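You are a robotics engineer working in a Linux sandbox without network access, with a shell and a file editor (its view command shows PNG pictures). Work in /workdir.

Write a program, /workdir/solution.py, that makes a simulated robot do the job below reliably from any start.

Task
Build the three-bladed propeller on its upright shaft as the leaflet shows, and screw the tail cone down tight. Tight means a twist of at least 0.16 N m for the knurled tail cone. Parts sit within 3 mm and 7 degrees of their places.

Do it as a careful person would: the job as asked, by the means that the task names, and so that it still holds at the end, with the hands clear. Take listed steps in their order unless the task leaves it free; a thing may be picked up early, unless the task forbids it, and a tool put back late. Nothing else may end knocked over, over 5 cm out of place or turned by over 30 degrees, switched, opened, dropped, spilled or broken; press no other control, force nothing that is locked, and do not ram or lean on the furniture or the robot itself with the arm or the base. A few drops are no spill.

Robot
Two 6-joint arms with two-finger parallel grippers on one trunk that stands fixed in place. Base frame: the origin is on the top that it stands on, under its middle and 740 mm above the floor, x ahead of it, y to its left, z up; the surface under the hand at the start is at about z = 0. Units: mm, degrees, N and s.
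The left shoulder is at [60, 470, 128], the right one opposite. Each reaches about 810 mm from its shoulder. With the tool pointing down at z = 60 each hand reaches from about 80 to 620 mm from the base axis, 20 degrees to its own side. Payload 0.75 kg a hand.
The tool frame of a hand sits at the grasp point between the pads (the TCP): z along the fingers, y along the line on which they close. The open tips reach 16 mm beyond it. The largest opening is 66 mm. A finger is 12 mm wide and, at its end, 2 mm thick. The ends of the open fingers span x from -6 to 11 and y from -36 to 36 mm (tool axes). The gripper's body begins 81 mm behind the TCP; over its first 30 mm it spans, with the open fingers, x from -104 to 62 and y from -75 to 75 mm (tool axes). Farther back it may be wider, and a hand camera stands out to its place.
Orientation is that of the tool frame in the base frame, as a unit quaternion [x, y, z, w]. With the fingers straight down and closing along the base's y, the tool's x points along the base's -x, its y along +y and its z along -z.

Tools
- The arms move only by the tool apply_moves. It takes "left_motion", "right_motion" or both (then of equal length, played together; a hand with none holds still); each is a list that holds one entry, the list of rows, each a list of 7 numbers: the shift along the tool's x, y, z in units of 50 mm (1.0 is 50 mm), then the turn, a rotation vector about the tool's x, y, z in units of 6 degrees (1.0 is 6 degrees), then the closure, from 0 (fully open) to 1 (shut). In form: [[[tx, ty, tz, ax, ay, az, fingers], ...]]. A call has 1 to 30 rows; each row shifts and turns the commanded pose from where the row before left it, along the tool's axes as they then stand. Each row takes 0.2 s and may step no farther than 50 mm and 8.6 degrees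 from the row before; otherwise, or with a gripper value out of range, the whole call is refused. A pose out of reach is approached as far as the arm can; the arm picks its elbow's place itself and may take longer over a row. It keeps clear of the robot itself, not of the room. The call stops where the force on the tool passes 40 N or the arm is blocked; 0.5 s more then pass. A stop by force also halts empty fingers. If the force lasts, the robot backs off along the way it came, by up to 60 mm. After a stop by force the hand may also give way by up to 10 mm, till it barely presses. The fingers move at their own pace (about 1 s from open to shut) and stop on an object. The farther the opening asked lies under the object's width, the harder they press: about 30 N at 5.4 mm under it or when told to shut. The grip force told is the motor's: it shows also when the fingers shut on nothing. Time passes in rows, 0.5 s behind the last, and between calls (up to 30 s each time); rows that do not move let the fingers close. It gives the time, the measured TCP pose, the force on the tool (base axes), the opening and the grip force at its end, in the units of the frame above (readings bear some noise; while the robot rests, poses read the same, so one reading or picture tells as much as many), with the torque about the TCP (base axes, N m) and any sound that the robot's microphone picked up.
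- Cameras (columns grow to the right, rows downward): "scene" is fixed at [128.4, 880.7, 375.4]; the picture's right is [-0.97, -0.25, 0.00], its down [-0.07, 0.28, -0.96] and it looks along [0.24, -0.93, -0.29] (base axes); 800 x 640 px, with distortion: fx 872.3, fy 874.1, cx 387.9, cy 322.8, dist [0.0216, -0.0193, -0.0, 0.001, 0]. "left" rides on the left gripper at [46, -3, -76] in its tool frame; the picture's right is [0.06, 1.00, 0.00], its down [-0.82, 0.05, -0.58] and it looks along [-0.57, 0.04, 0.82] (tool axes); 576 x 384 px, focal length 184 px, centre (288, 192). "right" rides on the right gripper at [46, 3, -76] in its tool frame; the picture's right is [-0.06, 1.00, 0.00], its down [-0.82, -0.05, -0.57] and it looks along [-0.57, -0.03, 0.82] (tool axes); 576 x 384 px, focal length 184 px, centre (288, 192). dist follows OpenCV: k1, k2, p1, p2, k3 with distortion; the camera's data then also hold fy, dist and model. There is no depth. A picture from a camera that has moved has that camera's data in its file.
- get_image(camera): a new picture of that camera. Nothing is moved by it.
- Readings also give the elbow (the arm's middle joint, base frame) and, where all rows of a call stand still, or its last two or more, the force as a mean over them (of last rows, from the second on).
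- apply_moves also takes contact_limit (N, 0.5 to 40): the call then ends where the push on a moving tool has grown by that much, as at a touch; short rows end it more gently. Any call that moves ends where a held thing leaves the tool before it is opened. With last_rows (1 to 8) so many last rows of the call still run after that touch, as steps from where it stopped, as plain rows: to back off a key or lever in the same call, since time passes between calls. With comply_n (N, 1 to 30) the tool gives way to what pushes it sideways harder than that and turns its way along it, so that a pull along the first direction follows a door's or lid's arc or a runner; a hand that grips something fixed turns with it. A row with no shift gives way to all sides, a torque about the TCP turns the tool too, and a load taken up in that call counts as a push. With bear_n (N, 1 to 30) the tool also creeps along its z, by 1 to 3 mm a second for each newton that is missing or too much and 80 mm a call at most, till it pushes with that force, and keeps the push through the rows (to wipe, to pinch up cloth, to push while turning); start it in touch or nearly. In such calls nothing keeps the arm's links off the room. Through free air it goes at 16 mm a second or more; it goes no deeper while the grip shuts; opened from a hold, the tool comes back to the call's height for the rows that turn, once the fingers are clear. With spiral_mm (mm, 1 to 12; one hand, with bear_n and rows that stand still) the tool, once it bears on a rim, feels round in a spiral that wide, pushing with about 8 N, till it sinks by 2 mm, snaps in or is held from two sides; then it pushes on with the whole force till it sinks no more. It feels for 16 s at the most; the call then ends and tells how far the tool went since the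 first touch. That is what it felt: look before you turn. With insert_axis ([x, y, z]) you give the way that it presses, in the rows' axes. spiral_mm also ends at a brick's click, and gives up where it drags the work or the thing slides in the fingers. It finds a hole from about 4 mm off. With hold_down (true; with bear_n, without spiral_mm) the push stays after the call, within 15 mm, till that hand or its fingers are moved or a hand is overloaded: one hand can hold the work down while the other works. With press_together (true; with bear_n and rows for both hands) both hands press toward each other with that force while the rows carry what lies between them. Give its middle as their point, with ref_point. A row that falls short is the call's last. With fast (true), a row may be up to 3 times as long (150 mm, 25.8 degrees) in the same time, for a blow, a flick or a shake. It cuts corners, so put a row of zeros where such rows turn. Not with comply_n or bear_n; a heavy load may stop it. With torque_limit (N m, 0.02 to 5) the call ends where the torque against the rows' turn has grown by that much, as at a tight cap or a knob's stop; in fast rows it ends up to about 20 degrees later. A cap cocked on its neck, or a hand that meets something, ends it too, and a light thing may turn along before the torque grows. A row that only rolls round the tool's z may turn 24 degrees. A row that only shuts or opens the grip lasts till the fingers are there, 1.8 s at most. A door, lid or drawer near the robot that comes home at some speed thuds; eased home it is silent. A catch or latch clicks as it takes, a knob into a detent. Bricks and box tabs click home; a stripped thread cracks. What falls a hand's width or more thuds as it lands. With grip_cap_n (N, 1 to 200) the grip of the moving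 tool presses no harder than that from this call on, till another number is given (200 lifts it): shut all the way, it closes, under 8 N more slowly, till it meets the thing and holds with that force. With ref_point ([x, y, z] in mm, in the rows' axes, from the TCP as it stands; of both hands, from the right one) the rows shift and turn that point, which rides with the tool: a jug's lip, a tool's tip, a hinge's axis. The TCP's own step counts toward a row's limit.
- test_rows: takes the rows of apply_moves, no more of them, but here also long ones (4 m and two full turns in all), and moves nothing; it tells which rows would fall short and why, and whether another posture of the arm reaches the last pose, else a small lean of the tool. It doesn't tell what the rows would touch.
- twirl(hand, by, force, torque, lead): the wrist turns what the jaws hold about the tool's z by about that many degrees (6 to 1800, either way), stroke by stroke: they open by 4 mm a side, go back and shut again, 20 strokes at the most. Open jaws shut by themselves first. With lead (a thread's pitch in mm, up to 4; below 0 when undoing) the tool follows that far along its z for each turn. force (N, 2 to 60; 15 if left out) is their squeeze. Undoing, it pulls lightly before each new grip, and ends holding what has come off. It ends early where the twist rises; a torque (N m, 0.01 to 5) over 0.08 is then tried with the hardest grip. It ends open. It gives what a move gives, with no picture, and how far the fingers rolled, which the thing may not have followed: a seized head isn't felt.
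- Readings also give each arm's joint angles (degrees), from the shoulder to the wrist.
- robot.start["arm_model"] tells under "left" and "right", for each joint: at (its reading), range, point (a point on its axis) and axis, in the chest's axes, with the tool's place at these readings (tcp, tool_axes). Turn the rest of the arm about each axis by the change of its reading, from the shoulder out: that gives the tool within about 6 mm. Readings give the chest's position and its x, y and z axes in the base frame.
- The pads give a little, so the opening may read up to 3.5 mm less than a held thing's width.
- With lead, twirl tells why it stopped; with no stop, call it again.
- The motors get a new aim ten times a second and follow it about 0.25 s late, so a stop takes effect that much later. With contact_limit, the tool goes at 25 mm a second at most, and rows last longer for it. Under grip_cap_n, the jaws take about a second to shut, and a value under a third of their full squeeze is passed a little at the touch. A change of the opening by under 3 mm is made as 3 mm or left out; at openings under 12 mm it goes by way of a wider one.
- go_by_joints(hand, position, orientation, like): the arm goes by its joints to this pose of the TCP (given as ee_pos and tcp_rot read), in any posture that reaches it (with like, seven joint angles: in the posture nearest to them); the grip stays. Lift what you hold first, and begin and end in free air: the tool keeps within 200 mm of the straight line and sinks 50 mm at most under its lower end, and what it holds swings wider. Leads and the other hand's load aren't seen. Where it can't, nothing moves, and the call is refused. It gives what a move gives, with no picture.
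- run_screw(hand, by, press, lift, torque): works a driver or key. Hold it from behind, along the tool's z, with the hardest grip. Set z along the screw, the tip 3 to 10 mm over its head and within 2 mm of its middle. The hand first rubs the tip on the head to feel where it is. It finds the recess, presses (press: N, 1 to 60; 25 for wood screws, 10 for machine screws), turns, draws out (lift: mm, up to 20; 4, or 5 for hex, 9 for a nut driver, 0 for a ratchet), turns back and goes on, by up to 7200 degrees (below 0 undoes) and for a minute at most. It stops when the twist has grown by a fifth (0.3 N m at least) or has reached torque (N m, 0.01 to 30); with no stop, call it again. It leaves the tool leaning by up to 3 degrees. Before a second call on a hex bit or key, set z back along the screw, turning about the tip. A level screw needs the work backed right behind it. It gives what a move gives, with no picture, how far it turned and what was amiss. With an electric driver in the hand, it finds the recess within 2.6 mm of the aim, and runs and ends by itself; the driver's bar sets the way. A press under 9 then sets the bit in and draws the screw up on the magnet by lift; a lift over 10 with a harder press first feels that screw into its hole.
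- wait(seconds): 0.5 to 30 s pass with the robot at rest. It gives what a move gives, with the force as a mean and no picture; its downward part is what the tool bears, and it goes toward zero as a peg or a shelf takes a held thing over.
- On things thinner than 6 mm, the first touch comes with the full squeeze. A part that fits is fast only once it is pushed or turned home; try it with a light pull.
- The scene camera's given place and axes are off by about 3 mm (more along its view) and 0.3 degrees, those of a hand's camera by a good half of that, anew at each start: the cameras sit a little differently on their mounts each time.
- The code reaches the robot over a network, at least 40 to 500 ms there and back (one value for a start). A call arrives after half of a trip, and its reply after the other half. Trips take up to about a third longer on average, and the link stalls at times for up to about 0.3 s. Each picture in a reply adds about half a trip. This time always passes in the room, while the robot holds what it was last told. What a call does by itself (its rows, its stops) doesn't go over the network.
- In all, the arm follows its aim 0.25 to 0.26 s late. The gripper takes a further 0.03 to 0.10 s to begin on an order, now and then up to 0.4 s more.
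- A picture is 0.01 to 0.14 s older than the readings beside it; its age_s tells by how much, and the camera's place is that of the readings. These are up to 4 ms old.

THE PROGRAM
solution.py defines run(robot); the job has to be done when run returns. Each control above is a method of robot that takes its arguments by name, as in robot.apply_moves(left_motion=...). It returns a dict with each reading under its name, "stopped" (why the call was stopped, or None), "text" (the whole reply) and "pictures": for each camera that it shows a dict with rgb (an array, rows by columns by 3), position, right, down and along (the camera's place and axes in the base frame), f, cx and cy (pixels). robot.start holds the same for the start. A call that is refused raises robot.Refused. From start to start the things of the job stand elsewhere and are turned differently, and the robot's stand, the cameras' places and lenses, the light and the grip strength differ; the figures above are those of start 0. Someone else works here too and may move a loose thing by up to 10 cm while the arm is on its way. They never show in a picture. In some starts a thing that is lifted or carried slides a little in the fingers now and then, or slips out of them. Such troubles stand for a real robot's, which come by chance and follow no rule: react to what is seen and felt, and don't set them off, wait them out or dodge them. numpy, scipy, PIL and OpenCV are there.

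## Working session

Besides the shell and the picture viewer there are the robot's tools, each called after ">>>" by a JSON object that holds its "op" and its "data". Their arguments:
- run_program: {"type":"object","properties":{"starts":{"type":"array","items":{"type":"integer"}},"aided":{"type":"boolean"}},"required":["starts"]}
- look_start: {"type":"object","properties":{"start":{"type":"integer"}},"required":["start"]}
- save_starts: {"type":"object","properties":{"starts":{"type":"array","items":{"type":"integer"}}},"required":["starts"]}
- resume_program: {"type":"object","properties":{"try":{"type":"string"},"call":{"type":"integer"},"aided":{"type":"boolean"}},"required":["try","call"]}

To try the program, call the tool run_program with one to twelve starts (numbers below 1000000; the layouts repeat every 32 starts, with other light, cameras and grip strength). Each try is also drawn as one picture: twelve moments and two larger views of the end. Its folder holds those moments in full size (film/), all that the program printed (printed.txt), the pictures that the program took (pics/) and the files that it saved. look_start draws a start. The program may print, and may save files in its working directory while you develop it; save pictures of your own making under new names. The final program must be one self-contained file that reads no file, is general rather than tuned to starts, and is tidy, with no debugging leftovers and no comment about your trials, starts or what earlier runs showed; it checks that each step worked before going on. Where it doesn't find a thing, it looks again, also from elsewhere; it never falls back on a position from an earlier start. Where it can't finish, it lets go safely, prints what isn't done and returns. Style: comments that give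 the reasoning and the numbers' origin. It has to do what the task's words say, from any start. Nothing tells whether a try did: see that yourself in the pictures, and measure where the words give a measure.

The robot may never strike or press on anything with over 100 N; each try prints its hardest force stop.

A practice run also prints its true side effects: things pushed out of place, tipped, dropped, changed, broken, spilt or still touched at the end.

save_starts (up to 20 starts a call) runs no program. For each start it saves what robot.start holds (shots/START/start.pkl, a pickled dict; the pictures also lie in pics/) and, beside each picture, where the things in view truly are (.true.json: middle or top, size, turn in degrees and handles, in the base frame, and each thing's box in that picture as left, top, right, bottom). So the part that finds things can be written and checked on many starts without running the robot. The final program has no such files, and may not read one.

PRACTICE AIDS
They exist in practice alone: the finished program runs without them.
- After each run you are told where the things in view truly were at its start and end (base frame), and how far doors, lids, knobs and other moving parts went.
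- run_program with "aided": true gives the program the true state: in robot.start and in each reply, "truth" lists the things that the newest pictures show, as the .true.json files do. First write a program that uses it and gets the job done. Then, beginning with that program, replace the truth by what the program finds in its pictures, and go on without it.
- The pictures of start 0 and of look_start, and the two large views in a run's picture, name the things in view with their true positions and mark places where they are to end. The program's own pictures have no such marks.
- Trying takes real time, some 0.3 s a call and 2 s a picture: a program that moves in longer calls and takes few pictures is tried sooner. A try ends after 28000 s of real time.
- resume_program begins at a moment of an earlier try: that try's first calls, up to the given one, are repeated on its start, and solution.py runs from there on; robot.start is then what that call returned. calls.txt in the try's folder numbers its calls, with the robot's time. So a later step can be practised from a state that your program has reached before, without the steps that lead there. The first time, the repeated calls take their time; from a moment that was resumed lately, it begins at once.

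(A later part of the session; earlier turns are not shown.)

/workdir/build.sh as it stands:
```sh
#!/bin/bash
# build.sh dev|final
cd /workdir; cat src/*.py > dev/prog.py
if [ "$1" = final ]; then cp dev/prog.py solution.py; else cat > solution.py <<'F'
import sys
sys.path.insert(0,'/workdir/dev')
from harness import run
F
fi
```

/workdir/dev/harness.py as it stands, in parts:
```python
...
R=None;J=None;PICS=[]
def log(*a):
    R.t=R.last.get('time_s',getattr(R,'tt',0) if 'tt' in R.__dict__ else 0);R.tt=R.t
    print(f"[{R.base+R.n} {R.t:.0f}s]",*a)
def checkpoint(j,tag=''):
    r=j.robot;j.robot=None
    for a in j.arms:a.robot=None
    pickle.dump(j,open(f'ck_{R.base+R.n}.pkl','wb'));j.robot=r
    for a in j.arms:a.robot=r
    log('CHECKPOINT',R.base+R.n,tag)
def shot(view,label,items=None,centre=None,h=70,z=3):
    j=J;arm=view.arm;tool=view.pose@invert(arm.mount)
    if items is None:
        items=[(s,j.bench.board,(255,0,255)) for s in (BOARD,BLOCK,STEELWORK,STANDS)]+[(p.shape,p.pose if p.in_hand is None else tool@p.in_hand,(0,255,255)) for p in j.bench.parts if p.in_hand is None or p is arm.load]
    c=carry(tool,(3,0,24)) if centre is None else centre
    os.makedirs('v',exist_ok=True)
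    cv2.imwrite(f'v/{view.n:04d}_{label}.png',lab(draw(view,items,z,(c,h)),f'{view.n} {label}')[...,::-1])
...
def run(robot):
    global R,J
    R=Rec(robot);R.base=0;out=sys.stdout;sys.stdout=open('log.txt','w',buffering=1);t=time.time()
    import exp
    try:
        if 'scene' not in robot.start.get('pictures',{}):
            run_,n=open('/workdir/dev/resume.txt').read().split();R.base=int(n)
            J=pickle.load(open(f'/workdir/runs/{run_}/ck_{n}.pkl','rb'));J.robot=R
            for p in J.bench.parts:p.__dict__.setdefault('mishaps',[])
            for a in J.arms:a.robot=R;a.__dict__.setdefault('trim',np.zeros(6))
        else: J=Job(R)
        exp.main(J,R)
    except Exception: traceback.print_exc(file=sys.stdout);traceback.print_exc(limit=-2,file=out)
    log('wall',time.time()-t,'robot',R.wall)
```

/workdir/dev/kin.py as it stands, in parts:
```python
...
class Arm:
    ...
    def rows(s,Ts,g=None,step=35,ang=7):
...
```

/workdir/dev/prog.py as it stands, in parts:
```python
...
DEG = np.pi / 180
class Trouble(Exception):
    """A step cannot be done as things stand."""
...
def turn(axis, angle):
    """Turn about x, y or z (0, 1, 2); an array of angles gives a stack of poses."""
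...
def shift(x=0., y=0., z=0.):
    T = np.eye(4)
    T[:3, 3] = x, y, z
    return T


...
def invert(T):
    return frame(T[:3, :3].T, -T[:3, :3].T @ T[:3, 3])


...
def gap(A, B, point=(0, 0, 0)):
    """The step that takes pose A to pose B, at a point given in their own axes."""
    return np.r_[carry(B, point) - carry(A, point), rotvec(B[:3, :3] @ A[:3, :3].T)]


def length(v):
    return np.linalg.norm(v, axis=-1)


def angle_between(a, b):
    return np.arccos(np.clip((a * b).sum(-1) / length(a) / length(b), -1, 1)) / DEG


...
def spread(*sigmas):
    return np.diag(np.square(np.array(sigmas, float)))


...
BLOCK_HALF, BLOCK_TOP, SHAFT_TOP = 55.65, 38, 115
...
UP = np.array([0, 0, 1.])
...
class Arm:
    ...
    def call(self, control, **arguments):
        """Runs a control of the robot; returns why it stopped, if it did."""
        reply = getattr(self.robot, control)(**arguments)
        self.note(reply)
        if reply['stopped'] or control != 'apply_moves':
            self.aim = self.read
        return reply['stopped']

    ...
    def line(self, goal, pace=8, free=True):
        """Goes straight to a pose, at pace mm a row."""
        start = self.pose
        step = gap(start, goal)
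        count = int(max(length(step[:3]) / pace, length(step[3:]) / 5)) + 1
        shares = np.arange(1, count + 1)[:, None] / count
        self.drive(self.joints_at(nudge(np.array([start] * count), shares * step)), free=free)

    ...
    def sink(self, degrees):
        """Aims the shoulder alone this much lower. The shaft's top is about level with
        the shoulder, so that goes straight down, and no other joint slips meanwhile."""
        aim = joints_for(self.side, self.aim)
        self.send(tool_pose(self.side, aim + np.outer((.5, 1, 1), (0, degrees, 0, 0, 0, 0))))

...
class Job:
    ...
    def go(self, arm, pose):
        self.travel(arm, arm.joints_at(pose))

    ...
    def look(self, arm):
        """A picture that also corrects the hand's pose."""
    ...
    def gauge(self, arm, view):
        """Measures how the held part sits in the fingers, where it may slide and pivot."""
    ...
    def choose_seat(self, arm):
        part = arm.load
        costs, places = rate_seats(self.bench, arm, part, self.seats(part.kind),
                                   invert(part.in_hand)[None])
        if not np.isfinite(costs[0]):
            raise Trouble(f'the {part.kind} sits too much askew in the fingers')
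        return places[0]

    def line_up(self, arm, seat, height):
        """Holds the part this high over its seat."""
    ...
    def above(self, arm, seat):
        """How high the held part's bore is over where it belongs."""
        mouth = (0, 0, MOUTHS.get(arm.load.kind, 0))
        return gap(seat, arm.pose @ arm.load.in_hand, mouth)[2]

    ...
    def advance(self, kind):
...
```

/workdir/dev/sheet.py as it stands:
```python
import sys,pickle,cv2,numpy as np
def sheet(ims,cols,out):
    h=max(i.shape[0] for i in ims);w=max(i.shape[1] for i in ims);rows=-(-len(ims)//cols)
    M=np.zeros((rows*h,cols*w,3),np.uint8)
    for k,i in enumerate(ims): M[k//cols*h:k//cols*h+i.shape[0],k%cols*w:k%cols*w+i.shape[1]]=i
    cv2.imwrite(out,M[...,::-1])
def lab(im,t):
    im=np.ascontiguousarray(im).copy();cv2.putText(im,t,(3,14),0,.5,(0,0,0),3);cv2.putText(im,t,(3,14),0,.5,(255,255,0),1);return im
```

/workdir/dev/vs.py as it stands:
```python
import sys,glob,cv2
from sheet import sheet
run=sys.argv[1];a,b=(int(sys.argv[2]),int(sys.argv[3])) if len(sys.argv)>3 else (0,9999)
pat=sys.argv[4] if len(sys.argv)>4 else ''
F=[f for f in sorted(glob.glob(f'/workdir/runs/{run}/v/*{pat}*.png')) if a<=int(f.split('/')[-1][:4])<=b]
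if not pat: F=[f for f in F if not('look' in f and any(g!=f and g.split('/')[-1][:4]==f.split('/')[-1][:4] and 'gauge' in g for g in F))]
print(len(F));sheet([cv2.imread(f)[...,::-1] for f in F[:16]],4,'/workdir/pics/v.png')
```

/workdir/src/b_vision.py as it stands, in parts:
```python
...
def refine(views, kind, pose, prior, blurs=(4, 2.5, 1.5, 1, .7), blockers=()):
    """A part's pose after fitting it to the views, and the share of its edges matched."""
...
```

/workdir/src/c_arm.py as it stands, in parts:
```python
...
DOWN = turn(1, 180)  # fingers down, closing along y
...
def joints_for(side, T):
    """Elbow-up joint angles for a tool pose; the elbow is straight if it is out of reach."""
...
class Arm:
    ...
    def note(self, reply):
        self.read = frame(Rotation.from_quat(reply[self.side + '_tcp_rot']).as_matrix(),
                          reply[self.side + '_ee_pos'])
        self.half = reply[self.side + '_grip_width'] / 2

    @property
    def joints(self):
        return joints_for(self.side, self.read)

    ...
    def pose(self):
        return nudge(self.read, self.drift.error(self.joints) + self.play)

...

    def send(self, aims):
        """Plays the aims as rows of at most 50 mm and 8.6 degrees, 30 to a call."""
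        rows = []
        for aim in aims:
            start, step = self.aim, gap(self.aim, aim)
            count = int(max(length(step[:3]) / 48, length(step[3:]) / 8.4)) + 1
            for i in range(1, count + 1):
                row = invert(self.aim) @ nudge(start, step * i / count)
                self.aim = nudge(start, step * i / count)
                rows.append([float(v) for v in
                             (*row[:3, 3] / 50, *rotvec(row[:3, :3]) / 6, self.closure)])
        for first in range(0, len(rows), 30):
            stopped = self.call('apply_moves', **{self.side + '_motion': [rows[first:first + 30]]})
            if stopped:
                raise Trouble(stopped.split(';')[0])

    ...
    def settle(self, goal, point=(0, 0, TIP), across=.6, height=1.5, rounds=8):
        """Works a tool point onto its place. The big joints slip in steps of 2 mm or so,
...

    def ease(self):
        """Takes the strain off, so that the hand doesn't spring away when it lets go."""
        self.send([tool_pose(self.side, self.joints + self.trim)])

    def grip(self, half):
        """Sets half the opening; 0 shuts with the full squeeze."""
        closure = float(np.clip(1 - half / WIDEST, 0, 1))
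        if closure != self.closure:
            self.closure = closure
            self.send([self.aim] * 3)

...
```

```bash
cd /workdir && grep -v -E "^  |Traceback" runs/019_start3/log.txt | cut -c1-1300 | head -40; cd dev; python vs.py 019_start3 374 999 cone
```

```text
[575 1000s] [6.3, -13.7, 7.8]
[576 1002s] the jaws are shut, and hold nothing time_s: 1002.0
left_ee_pos: [354.8, 134.4, 271.2]
left_tcp_rot: [0.891, 0.37, 0.243, -0.099]
left_wrist_force: [5.0, -10.5, 7.1]
left_mean force: [5.3, -11.49, 6.88]
left_torque: [0.21, 0.05, 0.13]
left_grip_width: 0.0
left_grasp_force: 25.9
left_joint angles: [61.3, 22.6, 0.0, 55.6, -30.8, 108.2, -81.9]
left_elbow: [141.9, 321.0, 382.1]
right_ee_pos: [441.3, -402.0, 229.6]
right_tcp_rot: [-0.002, 1.0, 0.009, -0.002]
right_wrist_force: [-0.4, 0.4, -0.3]
right_mean force: [0.0, 0.01, -0.17]
right_torque: [-0.04, 0.0, -0.02]
right_grip_width: 65.8
right_grasp_force: 0.0
right_joint angles: [9.6, 5.4, 0.0, 83.0, 1.0, 91.6, 9.4]
right_elbow: [145.9, -454.8, 421.0]
chest position: [-0.0, 0.1, 127.8]
chest axes: [[1.0, 0.0, 0.0], [0.0, 1.0, 0.0], [0.0, 0.0, 1.0]]
fingers rolled: 0.0
strokes: 0
stopped: the jaws are shut, and hold nothing {'left_ee_pos': [354.8, 134.4, 271.2], 'left_tcp_rot': [0.891, 0.37, 0.243, -0.099], 'left_wrist_force': [5.0, -10.5, 7.1], 'left_mean force': [5.3, -11.49, 6.88], 'left_torque': [0.21, 0.05, 0.13], 'left_grip_width': 0.0, 'left_grasp_force': 25.9, 'left_joint angles': [61.3, 22.6, 0.0, 55.6, -30.8, 108.2, -81.9]}
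[576 1002s] dict_keys(['stopped', 'text', 'time_s', 'left_ee_pos', 'left_tcp_rot', 'left_wrist_force', 'left_mean force', 'left_torque', 'left_grip_width', 'left_grasp_force', 'left_joint angles', 'left_elbow', 'right_ee_pos', 'right_tcp_rot', 'right_wrist_force', 'right_mean force', 'right_torque', 'right_grip_width', 'right_grasp_force', 'right_joint angles', 'right_elbow', 'chest position', 'chest axes', 'fingers rolled', 'strokes', 'pictures'])
[577 1002s] cone 0.0 [0. 0. 8. 0. 0. 0.] hand [ 30.76 112.13 146.55  14.93 -25.65  30.06]
[578 1005s] the jaws are shut, and hold nothing  {'left_ee_pos': [354.8, 134.6, 271.0], 'left_tcp_rot': [0.891, 0.37, 0.242, -0.1], 'left_wrist_force': [4.4, -8.7, 4.5], 'left_mean force': [4.36, -9.27, 5.55], 'left_torque': [0.19, 0.0, 0.13], 'left_grip_width': 0.0, 'left_grasp_force': 25.6, 'left_joint angles': [61.3, 22.6, 0.0, 55.7, -30.8, 108.2, -81.9]}
[579 1005s] cone 0.0 [0. 0. 6. 0. 0. 0.] hand [ 30.8  112.34 146.28  14.97 -25.63  30.06]
[580 1007s] the jaws are shut, and hold nothing  {'left_ee_pos': [354.8, 134.7, 270.7], 'left_tcp_rot': [0.892, 0.369, 0.243, -0.1], 'left_wrist_force': [3.8, -7.8, 3.5], 'left_mean force': [3.52, -7.82, 4.33], 'left_torque': [0.16, 0.0, 0.09], 'left_grip_width': 0.0, 'left_grasp_force': 25.7, 'left_joint angles': [61.3, 22.6, 0.0, 55.8, -30.8, 108.2, -81.9]}
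[581 1007s] cone 0.0 [0. 0. 4. 0. 0. 0.] hand [ 30.79 112.49 146.17  14.99 -25.62  30.04]
[581 1007s] CHECKPOINT 581 
[581 1007s] wall 15.140805721282959 robot 14.760425329208374
3
```

View /workdir/pics/v.png

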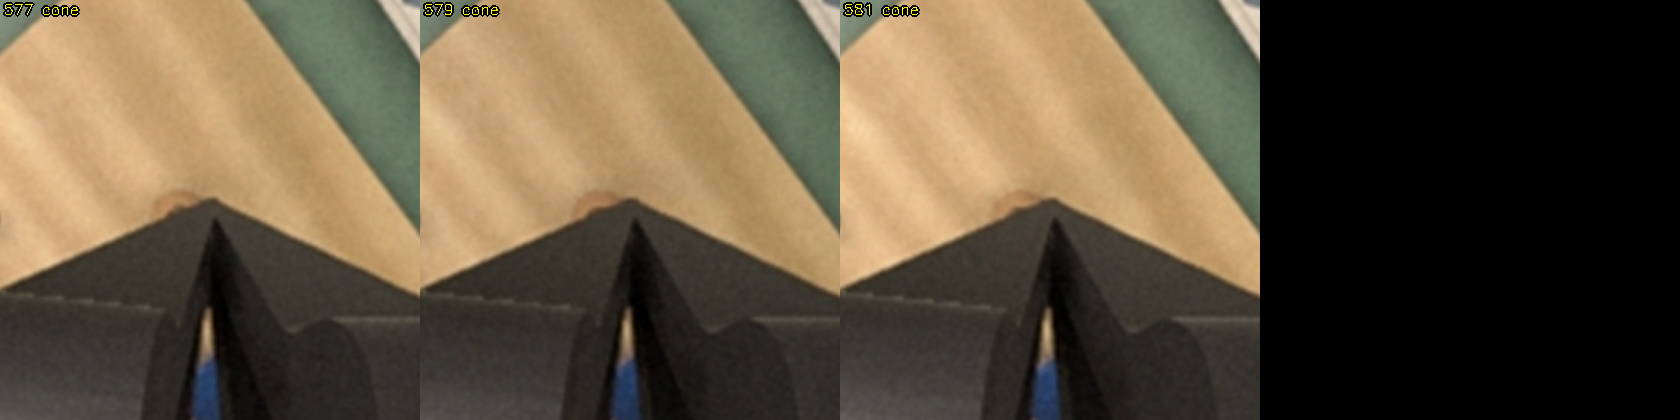

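```bash
cd /workdir && python - <<'E'
p='dev/harness.py';s=open(p).read()
s=s.replace("        else: J=Job(R)","""            for a in J.arms:
                if a.side+'_ee_pos' in robot.start: assert length(a.read[:3,3]-robot.start[a.side+'_ee_pos'])<8,('DIVERGED',a.read[:3,3],robot.start[a.side+'_ee_pos'])
        else: J=Job(R)""")
open(p,'w').write(s)
E
echo "016_start3 419" > dev/resume.txt; cat > dev/exp.py <<'E'
from harness import *
def main(j,R):
    def mount(self,arm):
        part=arm.load;seat=j.choose_seat(arm);entry=SHAFT_TOP-seat[2,3]
        self.go(arm, shift(z=SHAFT_TOP + 20 - seat[2, 3]) @ seat @ invert(part.in_hand))
        self.gauge(arm, self.look(arm));seat = self.choose_seat(arm)
        arm.line(shift(z=entry + 8) @ seat @ invert(part.in_hand), 5)
        self.line_up(arm, seat, entry + 5.5)
        log('joints',arm.joints);j.seat=seat
        for _ in range(6):
            arm.sink(.5);h=self.above(arm,seat);log(R.last[arm.side+'_wrist_force'])
            if h<10: break
        checkpoint(j,'sunk')
        for i in range(6):
            st=arm.call('twirl',hand='left',by=360,force=15,torque=.25,lead=1.5)
            log(st,{k:v for k,v in R.last.items() if k.startswith('left_') and 'elbow' not in k or k in('fingers rolled','strokes','time_s')})
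            v=j.look(arm)
            T,s=refine([v],'cone',shift(z=max(0,8-1.5*i))@seat,spread(.3,.3,3,.5,.5,.1))
            log('cone',s,gap(seat,T),'hand',gap(seat@invert(part.in_hand),arm.pose))
            shot(v,'cone',[(part.shape,T,(0,255,255))])
        checkpoint(j)
        raise Trouble('stop')
    Job.mount=mount
    for _ in range(2): j.advance('cone')
E
```

```text
(no output)
```

>>> {"op": "resume_program", "data": {"try": "016_start3", "call": 419}}

```text
start 3: the program ran to its end; ended at 839 s after 43 calls; force stops 0; side effects: none; picture: runs/020_start3/film.png
truly, at the start (base frame, mm): flanged stern bearing middle [326.0, -78.0, 26.0], turned -89.0 degrees; red thrust washer middle [270.0, 230.0, 22.0], turned -90.0 degrees; dowelled hub half middle [360.0, 155.0, 29.0], turned -90.0 degrees; propeller vane middle [207.0, -173.0, 13.0], turned 167.0 degrees; propeller vane middle [308.0, -195.0, 18.0], turned 115.0 degrees; propeller vane middle [473.0, -35.0, 13.0], turned 29.0 degrees; toothed hub half middle [432.0, 214.0, 22.0], turned 178.0 degrees; knurled tail cone middle [434.0, 87.0, 26.0], turned -134.0 degrees; blue shaft block middle [320.0, 25.0, 64.0], turned -90.0 degrees; propeller board middle [345.0, 25.0, 18.0], turned -90.0 degrees; propeller leaflet middle [629.0, 37.0, 133.0], turned -91.0 degrees; yellow duster middle [328.0, 506.0, 13.0], its own corners [[216.0, 430.0, 1.0], [433.0, 436.0, 1.0], [429.0, 591.0, 1.0], [228.0, 590.0, 1.0]], 40% lying open
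truly, at the end (base frame, mm): flanged stern bearing middle [321.0, 25.0, 52.0], turned 70.0 degrees; dowelled hub half middle [320.0, 24.0, 81.0], turned 137.0 degrees; propeller vane middle [286.0, 56.0, 84.0], turned 138.0 degrees; propeller vane middle [365.0, 38.0, 84.0], turned 18.0 degrees; propeller vane middle [310.0, -21.0, 84.0], turned -102.0 degrees; toothed hub half middle [321.0, 24.0, 92.0], turned -102.0 degrees; knurled tail cone middle [320.0, 25.0, 129.0], turned 54.0 degrees; blue shaft block middle [320.0, 25.0, 64.0], turned -90.0 degrees; propeller board middle [345.0, 25.0, 18.0], turned -90.0 degrees; propeller leaflet middle [629.0, 37.0, 133.0], turned -91.0 degrees
Traceback (most recent call last):
  File "/workdir/dev/prog.py", line 1614, in advance
    self.mount(plan.arm)
    ~~~~~~~~~~^^^^^^^^^^
  File "/workdir/dev/exp.py", line 22, in mount
    raise Trouble('stop')
prog.Trouble: stop
```

```bash
cd /workdir && grep -v -E "^  |Traceback" runs/020_start3/log.txt | sed "s/'left_//g" | cut -c1-520 | head -60; cd dev; python vs.py 020_start3 374 999 cone
```

```text
[419 709s] CHECKPOINT 419 cone
[419 709s] === PLAN cone left cost 0.8 at [195. -66.   0.] lean 0 grip 0
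[426 709s] sight cone 0.43 [190.4 -58.7   0.2] tilt 0.1 xhead -0.0 zhead -121
[435 739s] grip left 0 -> 15.4 32.8
[437 739s] gauge 0.49 [-0.3  0.2 17.6] [0. 0. 0.]
[437 739s] picked cone left cost 0.7 at [190. -59.   0.] lean 0 grip 0
[439 739s] gauge 0.56 [-0.5  0.1 17.3] [-0.2 -1.1 -0. ]
[443 739s] gauge 0.62 [-0.3  0.1 17.3] [ 0.2 -0.7 -0.1]
[447 739s] gauge 0.61 [-0.3  0.1 17.3] [ 0.2 -0.8 -0.2]
[447 739s] joints [-60.7   34.64  56.44   3.04  89.5  -43.23]
[448 761s] above [ 0.1  0.4 16.8  0.   0.7  0. ]
[448 761s] [-6.1, 10.5, -2.6]
[449 762s] above [ 0.   0.8 12.9  0.5  1.  -0.1]
[449 762s] [-3.7, 8.0, -0.6]
[450 763s] above [-0.2  0.1  9.4  0.7  1.1 -0. ]
[450 763s] [0.6, 0.5, 4.7]
[450 763s] CHECKPOINT 450 sunk
[451 796s] the arm has no room for the strokes {'time_s': 796.5, ee_pos': [322.2, 24.5, 125.9], tcp_rot': [0.883, -0.469, -0.002, -0.032], wrist_force': [4.1, -7.7, 3.9], torque': [0.25, 0.18, 0.02], grip_width': 30.8, grasp_force': 12.2, joint angles': [60.7, 36.0, 0.0, 55.9, -3.0, 90.2, -175.3], 'fingers rolled': 193.0, 'strokes': 5}
[452 796s] cone 0.6032476986534392 [ 0.08 -0.1   8.74 -0.12 -0.12 -0.  ] hand [ -0.37   0.96   8.53   3.08  -0.98 141.53]
[453 826s] the force on the tool changed by as much as was asked; the commanded pose is now the measured one {'time_s': 826.1, ee_pos': [321.6, 24.1, 170.5], tcp_rot': [0.905, -0.424, 0.003, -0.033], wrist_force': [-5.9, 11.8, -7.3], torque': [-0.21, -0.18, -0.02], grip_width': 65.8, grasp_force': 0.0, joint angles': [60.9, 36.3, 0.0, 46.9, -3.3, 98.7, -169.7], 'fingers rolled': 0.0, 'strokes': 0}
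[454 826s] cone 0.5608883127847902 [ 0.1  -0.2   8.58 -0.02  0.14  0.  ] hand [ -0.99   0.93  52.93   2.62  -1.11 146.86]
[455 832s] the jaws are shut, and hold nothing {'time_s': 831.6, ee_pos': [321.8, 24.3, 170.9], tcp_rot': [0.906, -0.423, 0.003, -0.033], wrist_force': [4.1, -8.2, 1.7], mean force': [4.63, -8.12, 2.6], torque': [0.2, 0.01, 0.03], grip_width': 0.0, grasp_force': 25.4, joint angles': [60.8, 36.3, 0.0, 46.9, -3.3, 98.7, -169.7], 'fingers rolled': 0.0, 'strokes': 0}
[456 832s] cone 0.4510729423691878 [ 0.1  -0.31  7.59  0.02  0.08  0.  ] hand [ -0.74   1.13  53.31   2.59  -1.04 146.9 ]
[457 834s] the jaws are shut, and hold nothing {'time_s': 834.1, ee_pos': [321.8, 24.4, 171.0], tcp_rot': [0.906, -0.423, 0.003, -0.032], wrist_force': [3.3, -7.0, 1.4], mean force': [3.76, -6.95, 1.89], torque': [0.13, 0.01, -0.01], grip_width': 0.0, grasp_force': 25.6, joint angles': [60.8, 36.2, 0.0, 47.0, -3.3, 98.6, -169.7], 'fingers rolled': 0.0, 'strokes': 0}
[458 834s] cone 0.4946710598268324 [ 0.02 -0.38  6.7   0.01  0.1   0.  ] hand [ -0.79   1.21  53.41   2.56  -1.03 146.89]
[459 837s] the jaws are shut, and hold nothing {'time_s': 836.6, ee_pos': [321.7, 24.5, 171.0], tcp_rot': [0.906, -0.423, 0.003, -0.032], wrist_force': [3.0, -5.5, 0.5], mean force': [3.27, -5.9, 1.38], torque': [0.14, 0.02, 0.0], grip_width': 0.0, grasp_force': 25.8, joint angles': [60.8, 36.2, 0.0, 47.0, -3.3, 98.6, -169.7], 'fingers rolled': 0.0, 'strokes': 0}
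[460 837s] cone 0.47747080491185917 [ 0.   -0.35  6.36 -0.01  0.09  0.  ] hand [ -0.76   1.29  53.59   2.55  -0.99 146.9 ]
[461 839s] the jaws are shut, and hold nothing {'time_s': 839.1, ee_pos': [321.7, 24.5, 171.1], tcp_rot': [0.906, -0.423, 0.003, -0.032], wrist_force': [2.7, -5.2, 0.8], mean force': [2.97, -5.09, 1.29], torque': [0.12, -0.01, 0.01], grip_width': 0.0, grasp_force': 25.5, joint angles': [60.8, 36.2, 0.0, 47.0, -3.3, 98.6, -169.7], 'fingers rolled': 0.0, 'strokes': 0}
[462 839s] cone 0.4979378273961212 [-0.   -0.25  6.63 -0.01  0.1   0.  ] hand [ -0.79   1.32  53.77   2.51  -0.96 146.91]
[462 839s] CHECKPOINT 462 
prog.Trouble: stop
[462 839s] wall 251.12491703033447 robot 247.92245483398438
6
```

View /workdir/pics/v.png

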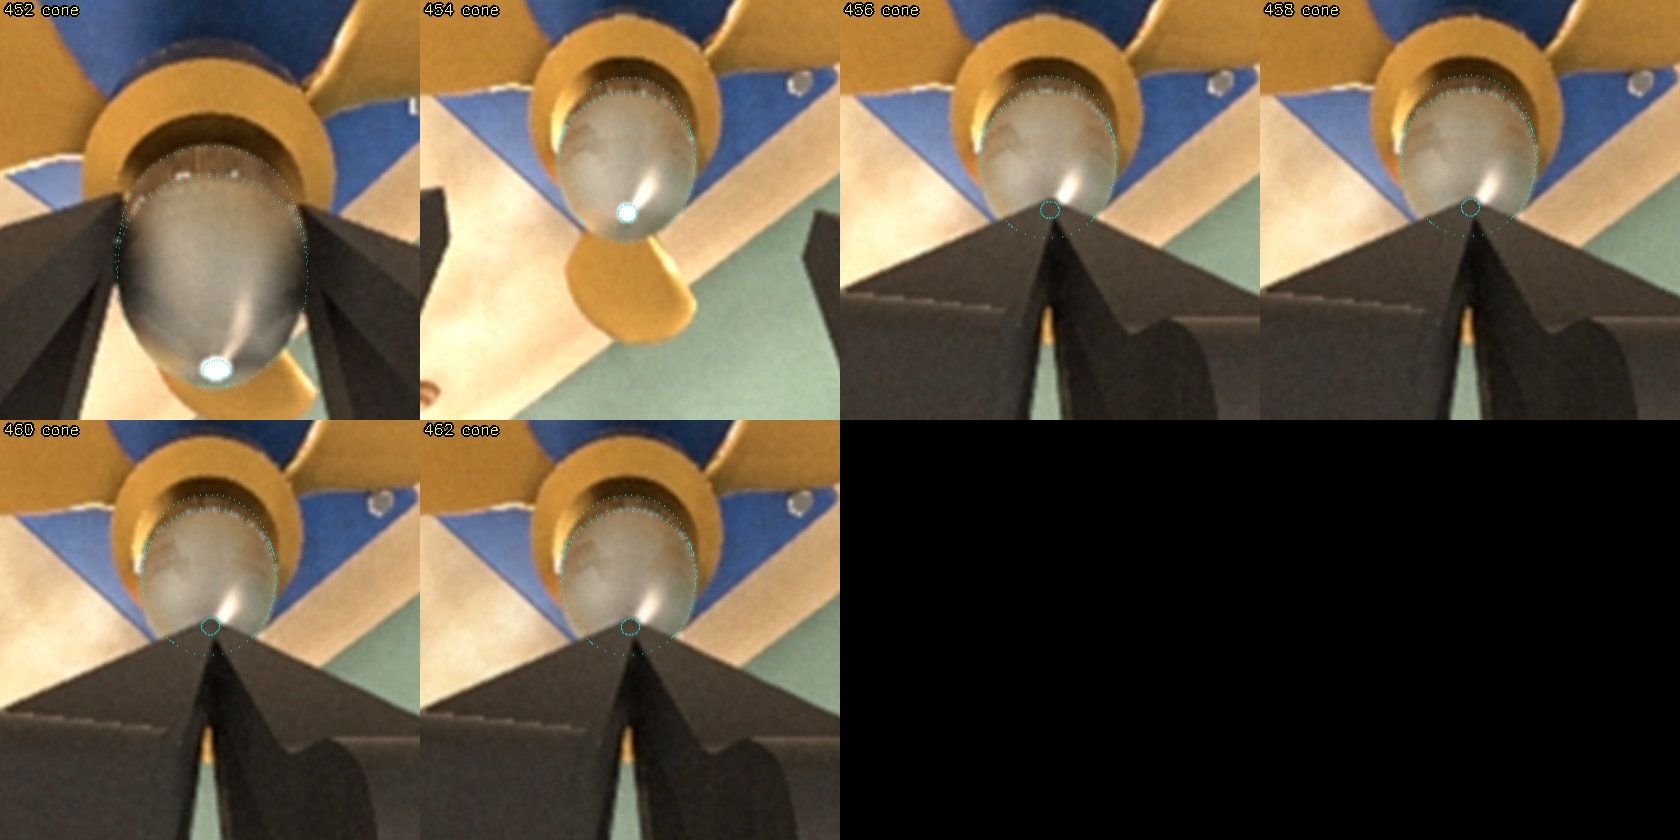

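```bash
cd /workdir && python - <<'E'
p='src/c_arm.py';s=open(p).read()
s=s.replace('''    def send(self, aims):''','''    def send(self, aims, **limits):''')
s=s.replace('''            stopped = self.call('apply_moves', **{self.side + '_motion': [rows[first:first + 30]]})
''','''            motion = {self.side + '_motion': [rows[first:first + 30]]}
            stopped = self.call('apply_moves', **motion, **limits)
''')
s=s.replace('''    def ease(self):''','''    def roll(self, to, pace=8, **limits):
        """Turns the last joint alone to this angle, at pace degrees a row."""
        by = to - joints_for(self.side, self.aim)[5]
        turns = np.linspace(0, by, int(abs(by) / pace) + 2)[1:]
        self.send(self.aim @ turn(2, turns), **limits)

    def ease(self):''')
s=s.replace('''        self.half = reply[self.side + '_grip_width'] / 2
''','''        self.half = reply[self.side + '_grip_width'] / 2
        self.twist = self.read[:3, 2] @ reply[self.side + '_torque']
''')
open(p,'w').write(s)
E
./build.sh dev; cat > dev/exp.py <<'E'
from harness import *
def main(j,R):
    def st(arm,tag): log(tag,'roll',arm.joints[5].round(1),'aim',joints_for(arm.side,arm.aim)[5].round(1),'twist',round(arm.twist,3),'F',R.last[arm.side+'_wrist_force'],'z',arm.pose[2,3].round(1),R.last['stopped'],R.last['text'].split('time_s')[0][:200],[(k,v) for k,v in R.last.items() if 'sound' in k or 'heard' in k])
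    def mount(self,arm):
        part=arm.load;seat=j.choose_seat(arm);entry=SHAFT_TOP-seat[2,3]
        self.go(arm, shift(z=SHAFT_TOP + 20 - seat[2, 3]) @ seat @ invert(part.in_hand))
        self.gauge(arm, self.look(arm));seat = self.choose_seat(arm)
        arm.line(shift(z=entry + 8) @ seat @ invert(part.in_hand), 5)
        self.line_up(arm, seat, entry + 5.5)
        for _ in range(6):
            arm.sink(.5);h=self.above(arm,seat)
            if h<10: break
        arm.sink(.4);st(arm,'sunk');j.seat=seat
        checkpoint(j,'sunk');h=8.7
        for i in range(9):
            tight=False
            try:
                for to in (-50,50,150):
                    if to>arm.joints[5]: arm.roll(to,8 if h>2.5 else 4,torque_limit=.15);st(arm,'turn')
            except Trouble as e: st(arm,'STOP');tight=True
            log('pose',gap(seat@invert(part.in_hand),arm.pose))
            arm.ease();arm.grip(21);arm.roll(-150)
            v=j.look(arm)
            T,s=refine([v],'cone',shift(z=h-.5)@seat,spread(.3,.3,3,.5,.5,.1));h=gap(seat,T)[2]
            log('cone',round(s,2),gap(seat,T)[:3],'hand',arm.pose[:3,3]-T[:3,3],angle_between(arm.pose[:3,2],-UP))
            shot(v,'cone',[(part.shape,T,(0,255,255))])
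            if tight and h<1: break
            goal=shift(z=h)@seat@turn(2,np.arctan2(*(invert(seat)@arm.pose@DOWN)[1::-1,0])/DEG)@DOWN@shift(0,0,-17.5)
            arm.settle(goal);arm.grip(0)
            if h>7: arm.sink(.8)
            st(arm,'gripped')
        checkpoint(j)
        raise Trouble('stop')
    Job.mount=mount
    for _ in range(2): j.advance('cone')
E
```

```text
(no output)
```

>>> {"op": "resume_program", "data": {"try": "016_start3", "call": 419}}

```text
start 3: the program ran to its end; ended at 1008 s after 144 calls; force stops 0; side effects: lp cone is still touched; picture: runs/021_start3/film.png
truly, at the start (base frame, mm): flanged stern bearing middle [326.0, -78.0, 26.0], turned -89.0 degrees; red thrust washer middle [270.0, 230.0, 22.0], turned -90.0 degrees; dowelled hub half middle [360.0, 155.0, 29.0], turned -90.0 degrees; propeller vane middle [207.0, -173.0, 13.0], turned 167.0 degrees; propeller vane middle [308.0, -195.0, 18.0], turned 115.0 degrees; propeller vane middle [473.0, -35.0, 13.0], turned 29.0 degrees; toothed hub half middle [432.0, 214.0, 22.0], turned 178.0 degrees; knurled tail cone middle [434.0, 87.0, 26.0], turned -134.0 degrees; blue shaft block middle [320.0, 25.0, 64.0], turned -90.0 degrees; propeller board middle [345.0, 25.0, 18.0], turned -90.0 degrees; propeller leaflet middle [629.0, 37.0, 133.0], turned -91.0 degrees; yellow duster middle [328.0, 506.0, 13.0], its own corners [[216.0, 430.0, 1.0], [433.0, 436.0, 1.0], [429.0, 591.0, 1.0], [228.0, 590.0, 1.0]], 40% lying open
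truly, at the end (base frame, mm): flanged stern bearing middle [321.0, 24.0, 52.0], turned 70.0 degrees; dowelled hub half middle [321.0, 24.0, 81.0], turned 137.0 degrees; propeller vane middle [286.0, 56.0, 85.0], turned 137.0 degrees; propeller vane middle [366.0, 38.0, 85.0], turned 18.0 degrees; propeller vane middle [311.0, -22.0, 85.0], turned -102.0 degrees; toothed hub half middle [321.0, 24.0, 92.0], turned -103.0 degrees; knurled tail cone middle [321.0, 24.0, 122.0], turned -159.0 degrees; blue shaft block middle [321.0, 24.0, 64.0], turned -90.0 degrees; propeller board middle [346.0, 24.0, 18.0], turned -90.0 degrees; propeller leaflet middle [629.0, 37.0, 133.0], turned -91.0 degrees
Traceback (most recent call last):
  File "/workdir/dev/prog.py", line 1622, in advance
    self.mount(plan.arm)
    ~~~~~~~~~~^^^^^^^^^^
  File "/workdir/dev/exp.py", line 33, in mount
    raise Trouble('stop')
prog.Trouble: stop
```

```bash
cd /workdir && grep -v -E "^  |Traceback" runs/021_start3/log.txt | sed "s/None  \[\]//g" | cut -c1-220 | tail -n +10
```

```text
[444 753s] above [-0.4  0.1 12.5  1.4  0.7  0.2]
[445 755s] above [ 0.1 -0.4  9.7  1.5  0.6  0.1]
[446 756s] sunk roll 6.8 aim 6.6 twist -0.018 F [-8.7, 16.5, -0.5] z 130.1 
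[446 756s] CHECKPOINT 446 sunk
[447 758s] turn roll 49.9 aim 50.0 twist -0.058 F [-3.5, 4.4, 3.7] z 129.8 
[448 761s] turn roll 149.5 aim 150.0 twist -0.034 F [-2.0, 2.1, 5.5] z 129.2 
[448 761s] pose [  -0.58   -1.35    8.13   -1.57   -0.19 -142.69]
[453 761s] look left True play [-0.43  0.25 -0.02 -0.06 -0.08 -0.02]
[453 761s] cone 0.6 [ 0.17 -0.15  9.07] hand [ 0.56 -0.06 17.06] 1.3139757087724335
[454 774s] grip left 0 -> 15.25 33.1
[455 776s] gripped roll -149.7 aim -150.0 twist 0.012 F [-8.1, 14.2, -0.4] z 128.2 
[456 779s] turn roll -50.5 aim -50.0 twist -0.07 F [-10.8, 17.8, -0.1] z 127.6 
[457 782s] turn roll 49.5 aim 50.0 twist -0.089 F [-0.6, 0.1, 6.4] z 126.7 
[458 786s] turn roll 149.5 aim 150.0 twist -0.06 F [-1.2, 1.1, 5.1] z 125.9 
[458 786s] pose [  -0.93   -1.26    4.83   -1.61    0.32 -142.67]
[463 786s] cone 0.61 [ 0.19 -0.19  8.04] hand [ 0.74 -0.54 14.88] 1.7471871591966044
[470 809s] grip left 0 -> 15.25 33.2
[471 810s] gripped roll -149.8 aim -149.7 twist 0.002 F [-2.8, 4.5, 3.9] z 126.7 
[472 814s] turn roll -50.5 aim -50.0 twist -0.052 F [-8.8, 13.7, 0.3] z 126.3 
[473 817s] turn roll 49.1 aim 50.0 twist -0.076 F [-9.2, 15.4, -0.5] z 126.2 
[474 821s] turn roll 149.6 aim 150.0 twist -0.041 F [-10.6, 17.4, -0.5] z 125.3 
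[474 821s] pose [  -0.61   -1.76    4.27   -0.61    0.82 -143.01]
[479 821s] cone 0.62 [ 0.11 -0.14  7.01] hand [-0.19 -0.94 16.99] 1.5882034803841905
[487 846s] settle False [ 0.6  0.2  2.6 -1.1 -1.   0.2]
[488 847s] grip left 0 -> 15.55 32.8
[489 848s] gripped roll -149.8 aim -149.7 twist -0.015 F [-7.4, 11.2, 0.1] z 123.9 
[490 852s] turn roll -50.7 aim -50.0 twist -0.072 F [-2.8, 5.3, 1.8] z 123.6 
[491 855s] turn roll 49.2 aim 50.0 twist -0.045 F [-4.5, 6.7, 0.4] z 123.1 
[492 858s] turn roll 149.0 aim 150.0 twist -0.049 F [2.4, -4.3, 2.7] z 122.6 
[492 858s] pose [  -0.52   -1.5     1.54   -0.61    1.11 -142.54]
[497 858s] cone 0.62 [ 0.15 -0.07  5.93] hand [-0.26  0.91 14.97] 2.0666118445903545
[502 878s] grip left 0 -> 15.25 32.5
[502 878s] gripped roll -150.1 aim -149.9 twist -0.011 F [-6.1, 10.3, -0.6] z 126.2 
[503 882s] turn roll -50.8 aim -50.0 twist -0.002 F [0.8, -2.8, 5.0] z 125.7 
[504 885s] turn roll 49.0 aim 50.0 twist -0.058 F [6.8, -11.0, 9.4] z 125.6 
[505 888s] turn roll 149.1 aim 150.0 twist -0.068 F [1.3, -1.2, -0.5] z 125.3 
[505 888s] pose [  -0.5    -1.63    4.28   -0.42    0.64 -142.69]
[510 888s] look left True play [-0.42  0.32 -0.03 -0.02 -0.08  0.01]
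[510 888s] cone 0.62 [ 0.17 -0.15  4.94] hand [ 0.39  0.56 18.75] 1.5118701240254717
[518 914s] settle False [ 0.6 -1.2  0.6 -1.  -0.5  0.1]
[519 915s] grip left 0 -> 15.1 33.5
[519 915s] gripped roll -149.9 aim -149.7 twist -0.014 F [-5.6, 9.3, 0.4] z 124.0 
[520 919s] turn roll -50.9 aim -50.0 twist -0.067 F [0.0, 0.9, -0.1] z 123.8 
[521 922s] turn roll 48.9 aim 50.0 twist -0.056 F [-1.7, 3.9, 0.1] z 123.8 
[522 926s] turn roll 149.2 aim 150.0 twist -0.063 F [3.5, -7.2, 1.7] z 123.5 
[522 926s] pose [  -1.28   -1.69    2.41   -0.39    0.35 -142.75]
[527 926s] look left True play [-0.45  0.49  0.02 -0.03 -0.06 -0.05]
[527 926s] cone 0.62 [ 0.19 -0.2   3.91] hand [-0.31 -0.39 20.55] 0.9396673882379555
[534 949s] grip left 0 -> 15.4 32.7
[534 949s] gripped roll -150.0 aim -149.7 twist -0.034 F [-9.1, 15.0, -0.5] z 124.0 
[535 953s] turn roll -51.1 aim -50.0 twist -0.051 F [5.1, -12.3, 12.3] z 123.2 
[536 956s] turn roll 49.0 aim 50.0 twist -0.047 F [-1.9, 1.6, 2.4] z 123.0 
[537 959s] turn roll 148.9 aim 150.0 twist -0.05 F [-3.4, 6.8, 0.1] z 122.4 
[537 959s] pose [  -0.19   -1.71    1.36   -0.37    0.13 -142.43]
[542 959s] cone 0.65 [ 0.09 -0.22  2.88] hand [ 1.35 -0.24 16.55] 0.9919994010431461
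[544 974s] grip left 0 -> 15.25 32.9
[544 974s] gripped roll -150.7 aim -149.8 twist -0.008 F [-9.9, 17.3, -2.0] z 121.5 
[545 978s] turn roll -51.1 aim -50.0 twist -0.087 F [-3.1, 2.2, 1.8] z 121.2 
[546 981s] turn roll 48.5 aim 50.0 twist -0.158 F [-4.0, 4.2, 0.8] z 121.1 
[547 983s] STOP roll 75.1 aim 75.1 twist 0.33 F [-2.8, 6.2, -2.0] z 121.0 stopped in row 4 (left hand): the torque grew by the amount asked; the commanded pose is now the measured one  []
[547 983s] pose [ -0.39  -2.15  -0.07   1.42   0.49 -68.51]
[551 983s] look left True play [-0.54  0.36  0.08 -0.01 -0.06 -0.03]
[551 983s] cone 0.64 [ 0.06 -0.13  2.06] hand [ 0.2   0.47 16.4 ] 1.3733266771253656
[557 1002s] grip left 0 -> 15.25 32.8
[557 1002s] gripped roll -151.9 aim -150.4 twist -0.02 F [-8.2, 13.7, -3.4] z 121.2 
[558 1003s] STOP roll -150.3 aim -150.3 twist 0.259 F [-1.8, 3.6, 0.1] z 121.2 stopped in row 3 (left hand): the torque grew by the amount asked; the commanded pose is now the measured one  []
[558 1003s] pose [ -1.01   0.14   0.13   2.66   0.55 156.9 ]
[562 1003s] look left True play [-0.43  0.23  0.43 -0.04 -0.07  0.  ]
[562 1003s] cone 0.57 [ 0.14 -0.15  1.98] hand [ 0.24 -0.32 17.44] 0.9743325177553686
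[563 1008s] grip left 0 -> 15.25 33.0
[563 1008s] gripped roll -151.2 aim -150.0 twist 0.027 F [-1.3, 1.7, -1.0] z 121.3 
[563 1008s] CHECKPOINT 563 
prog.Trouble: stop
[563 1008s] wall 651.3160979747772 robot 648.3673021793365
```

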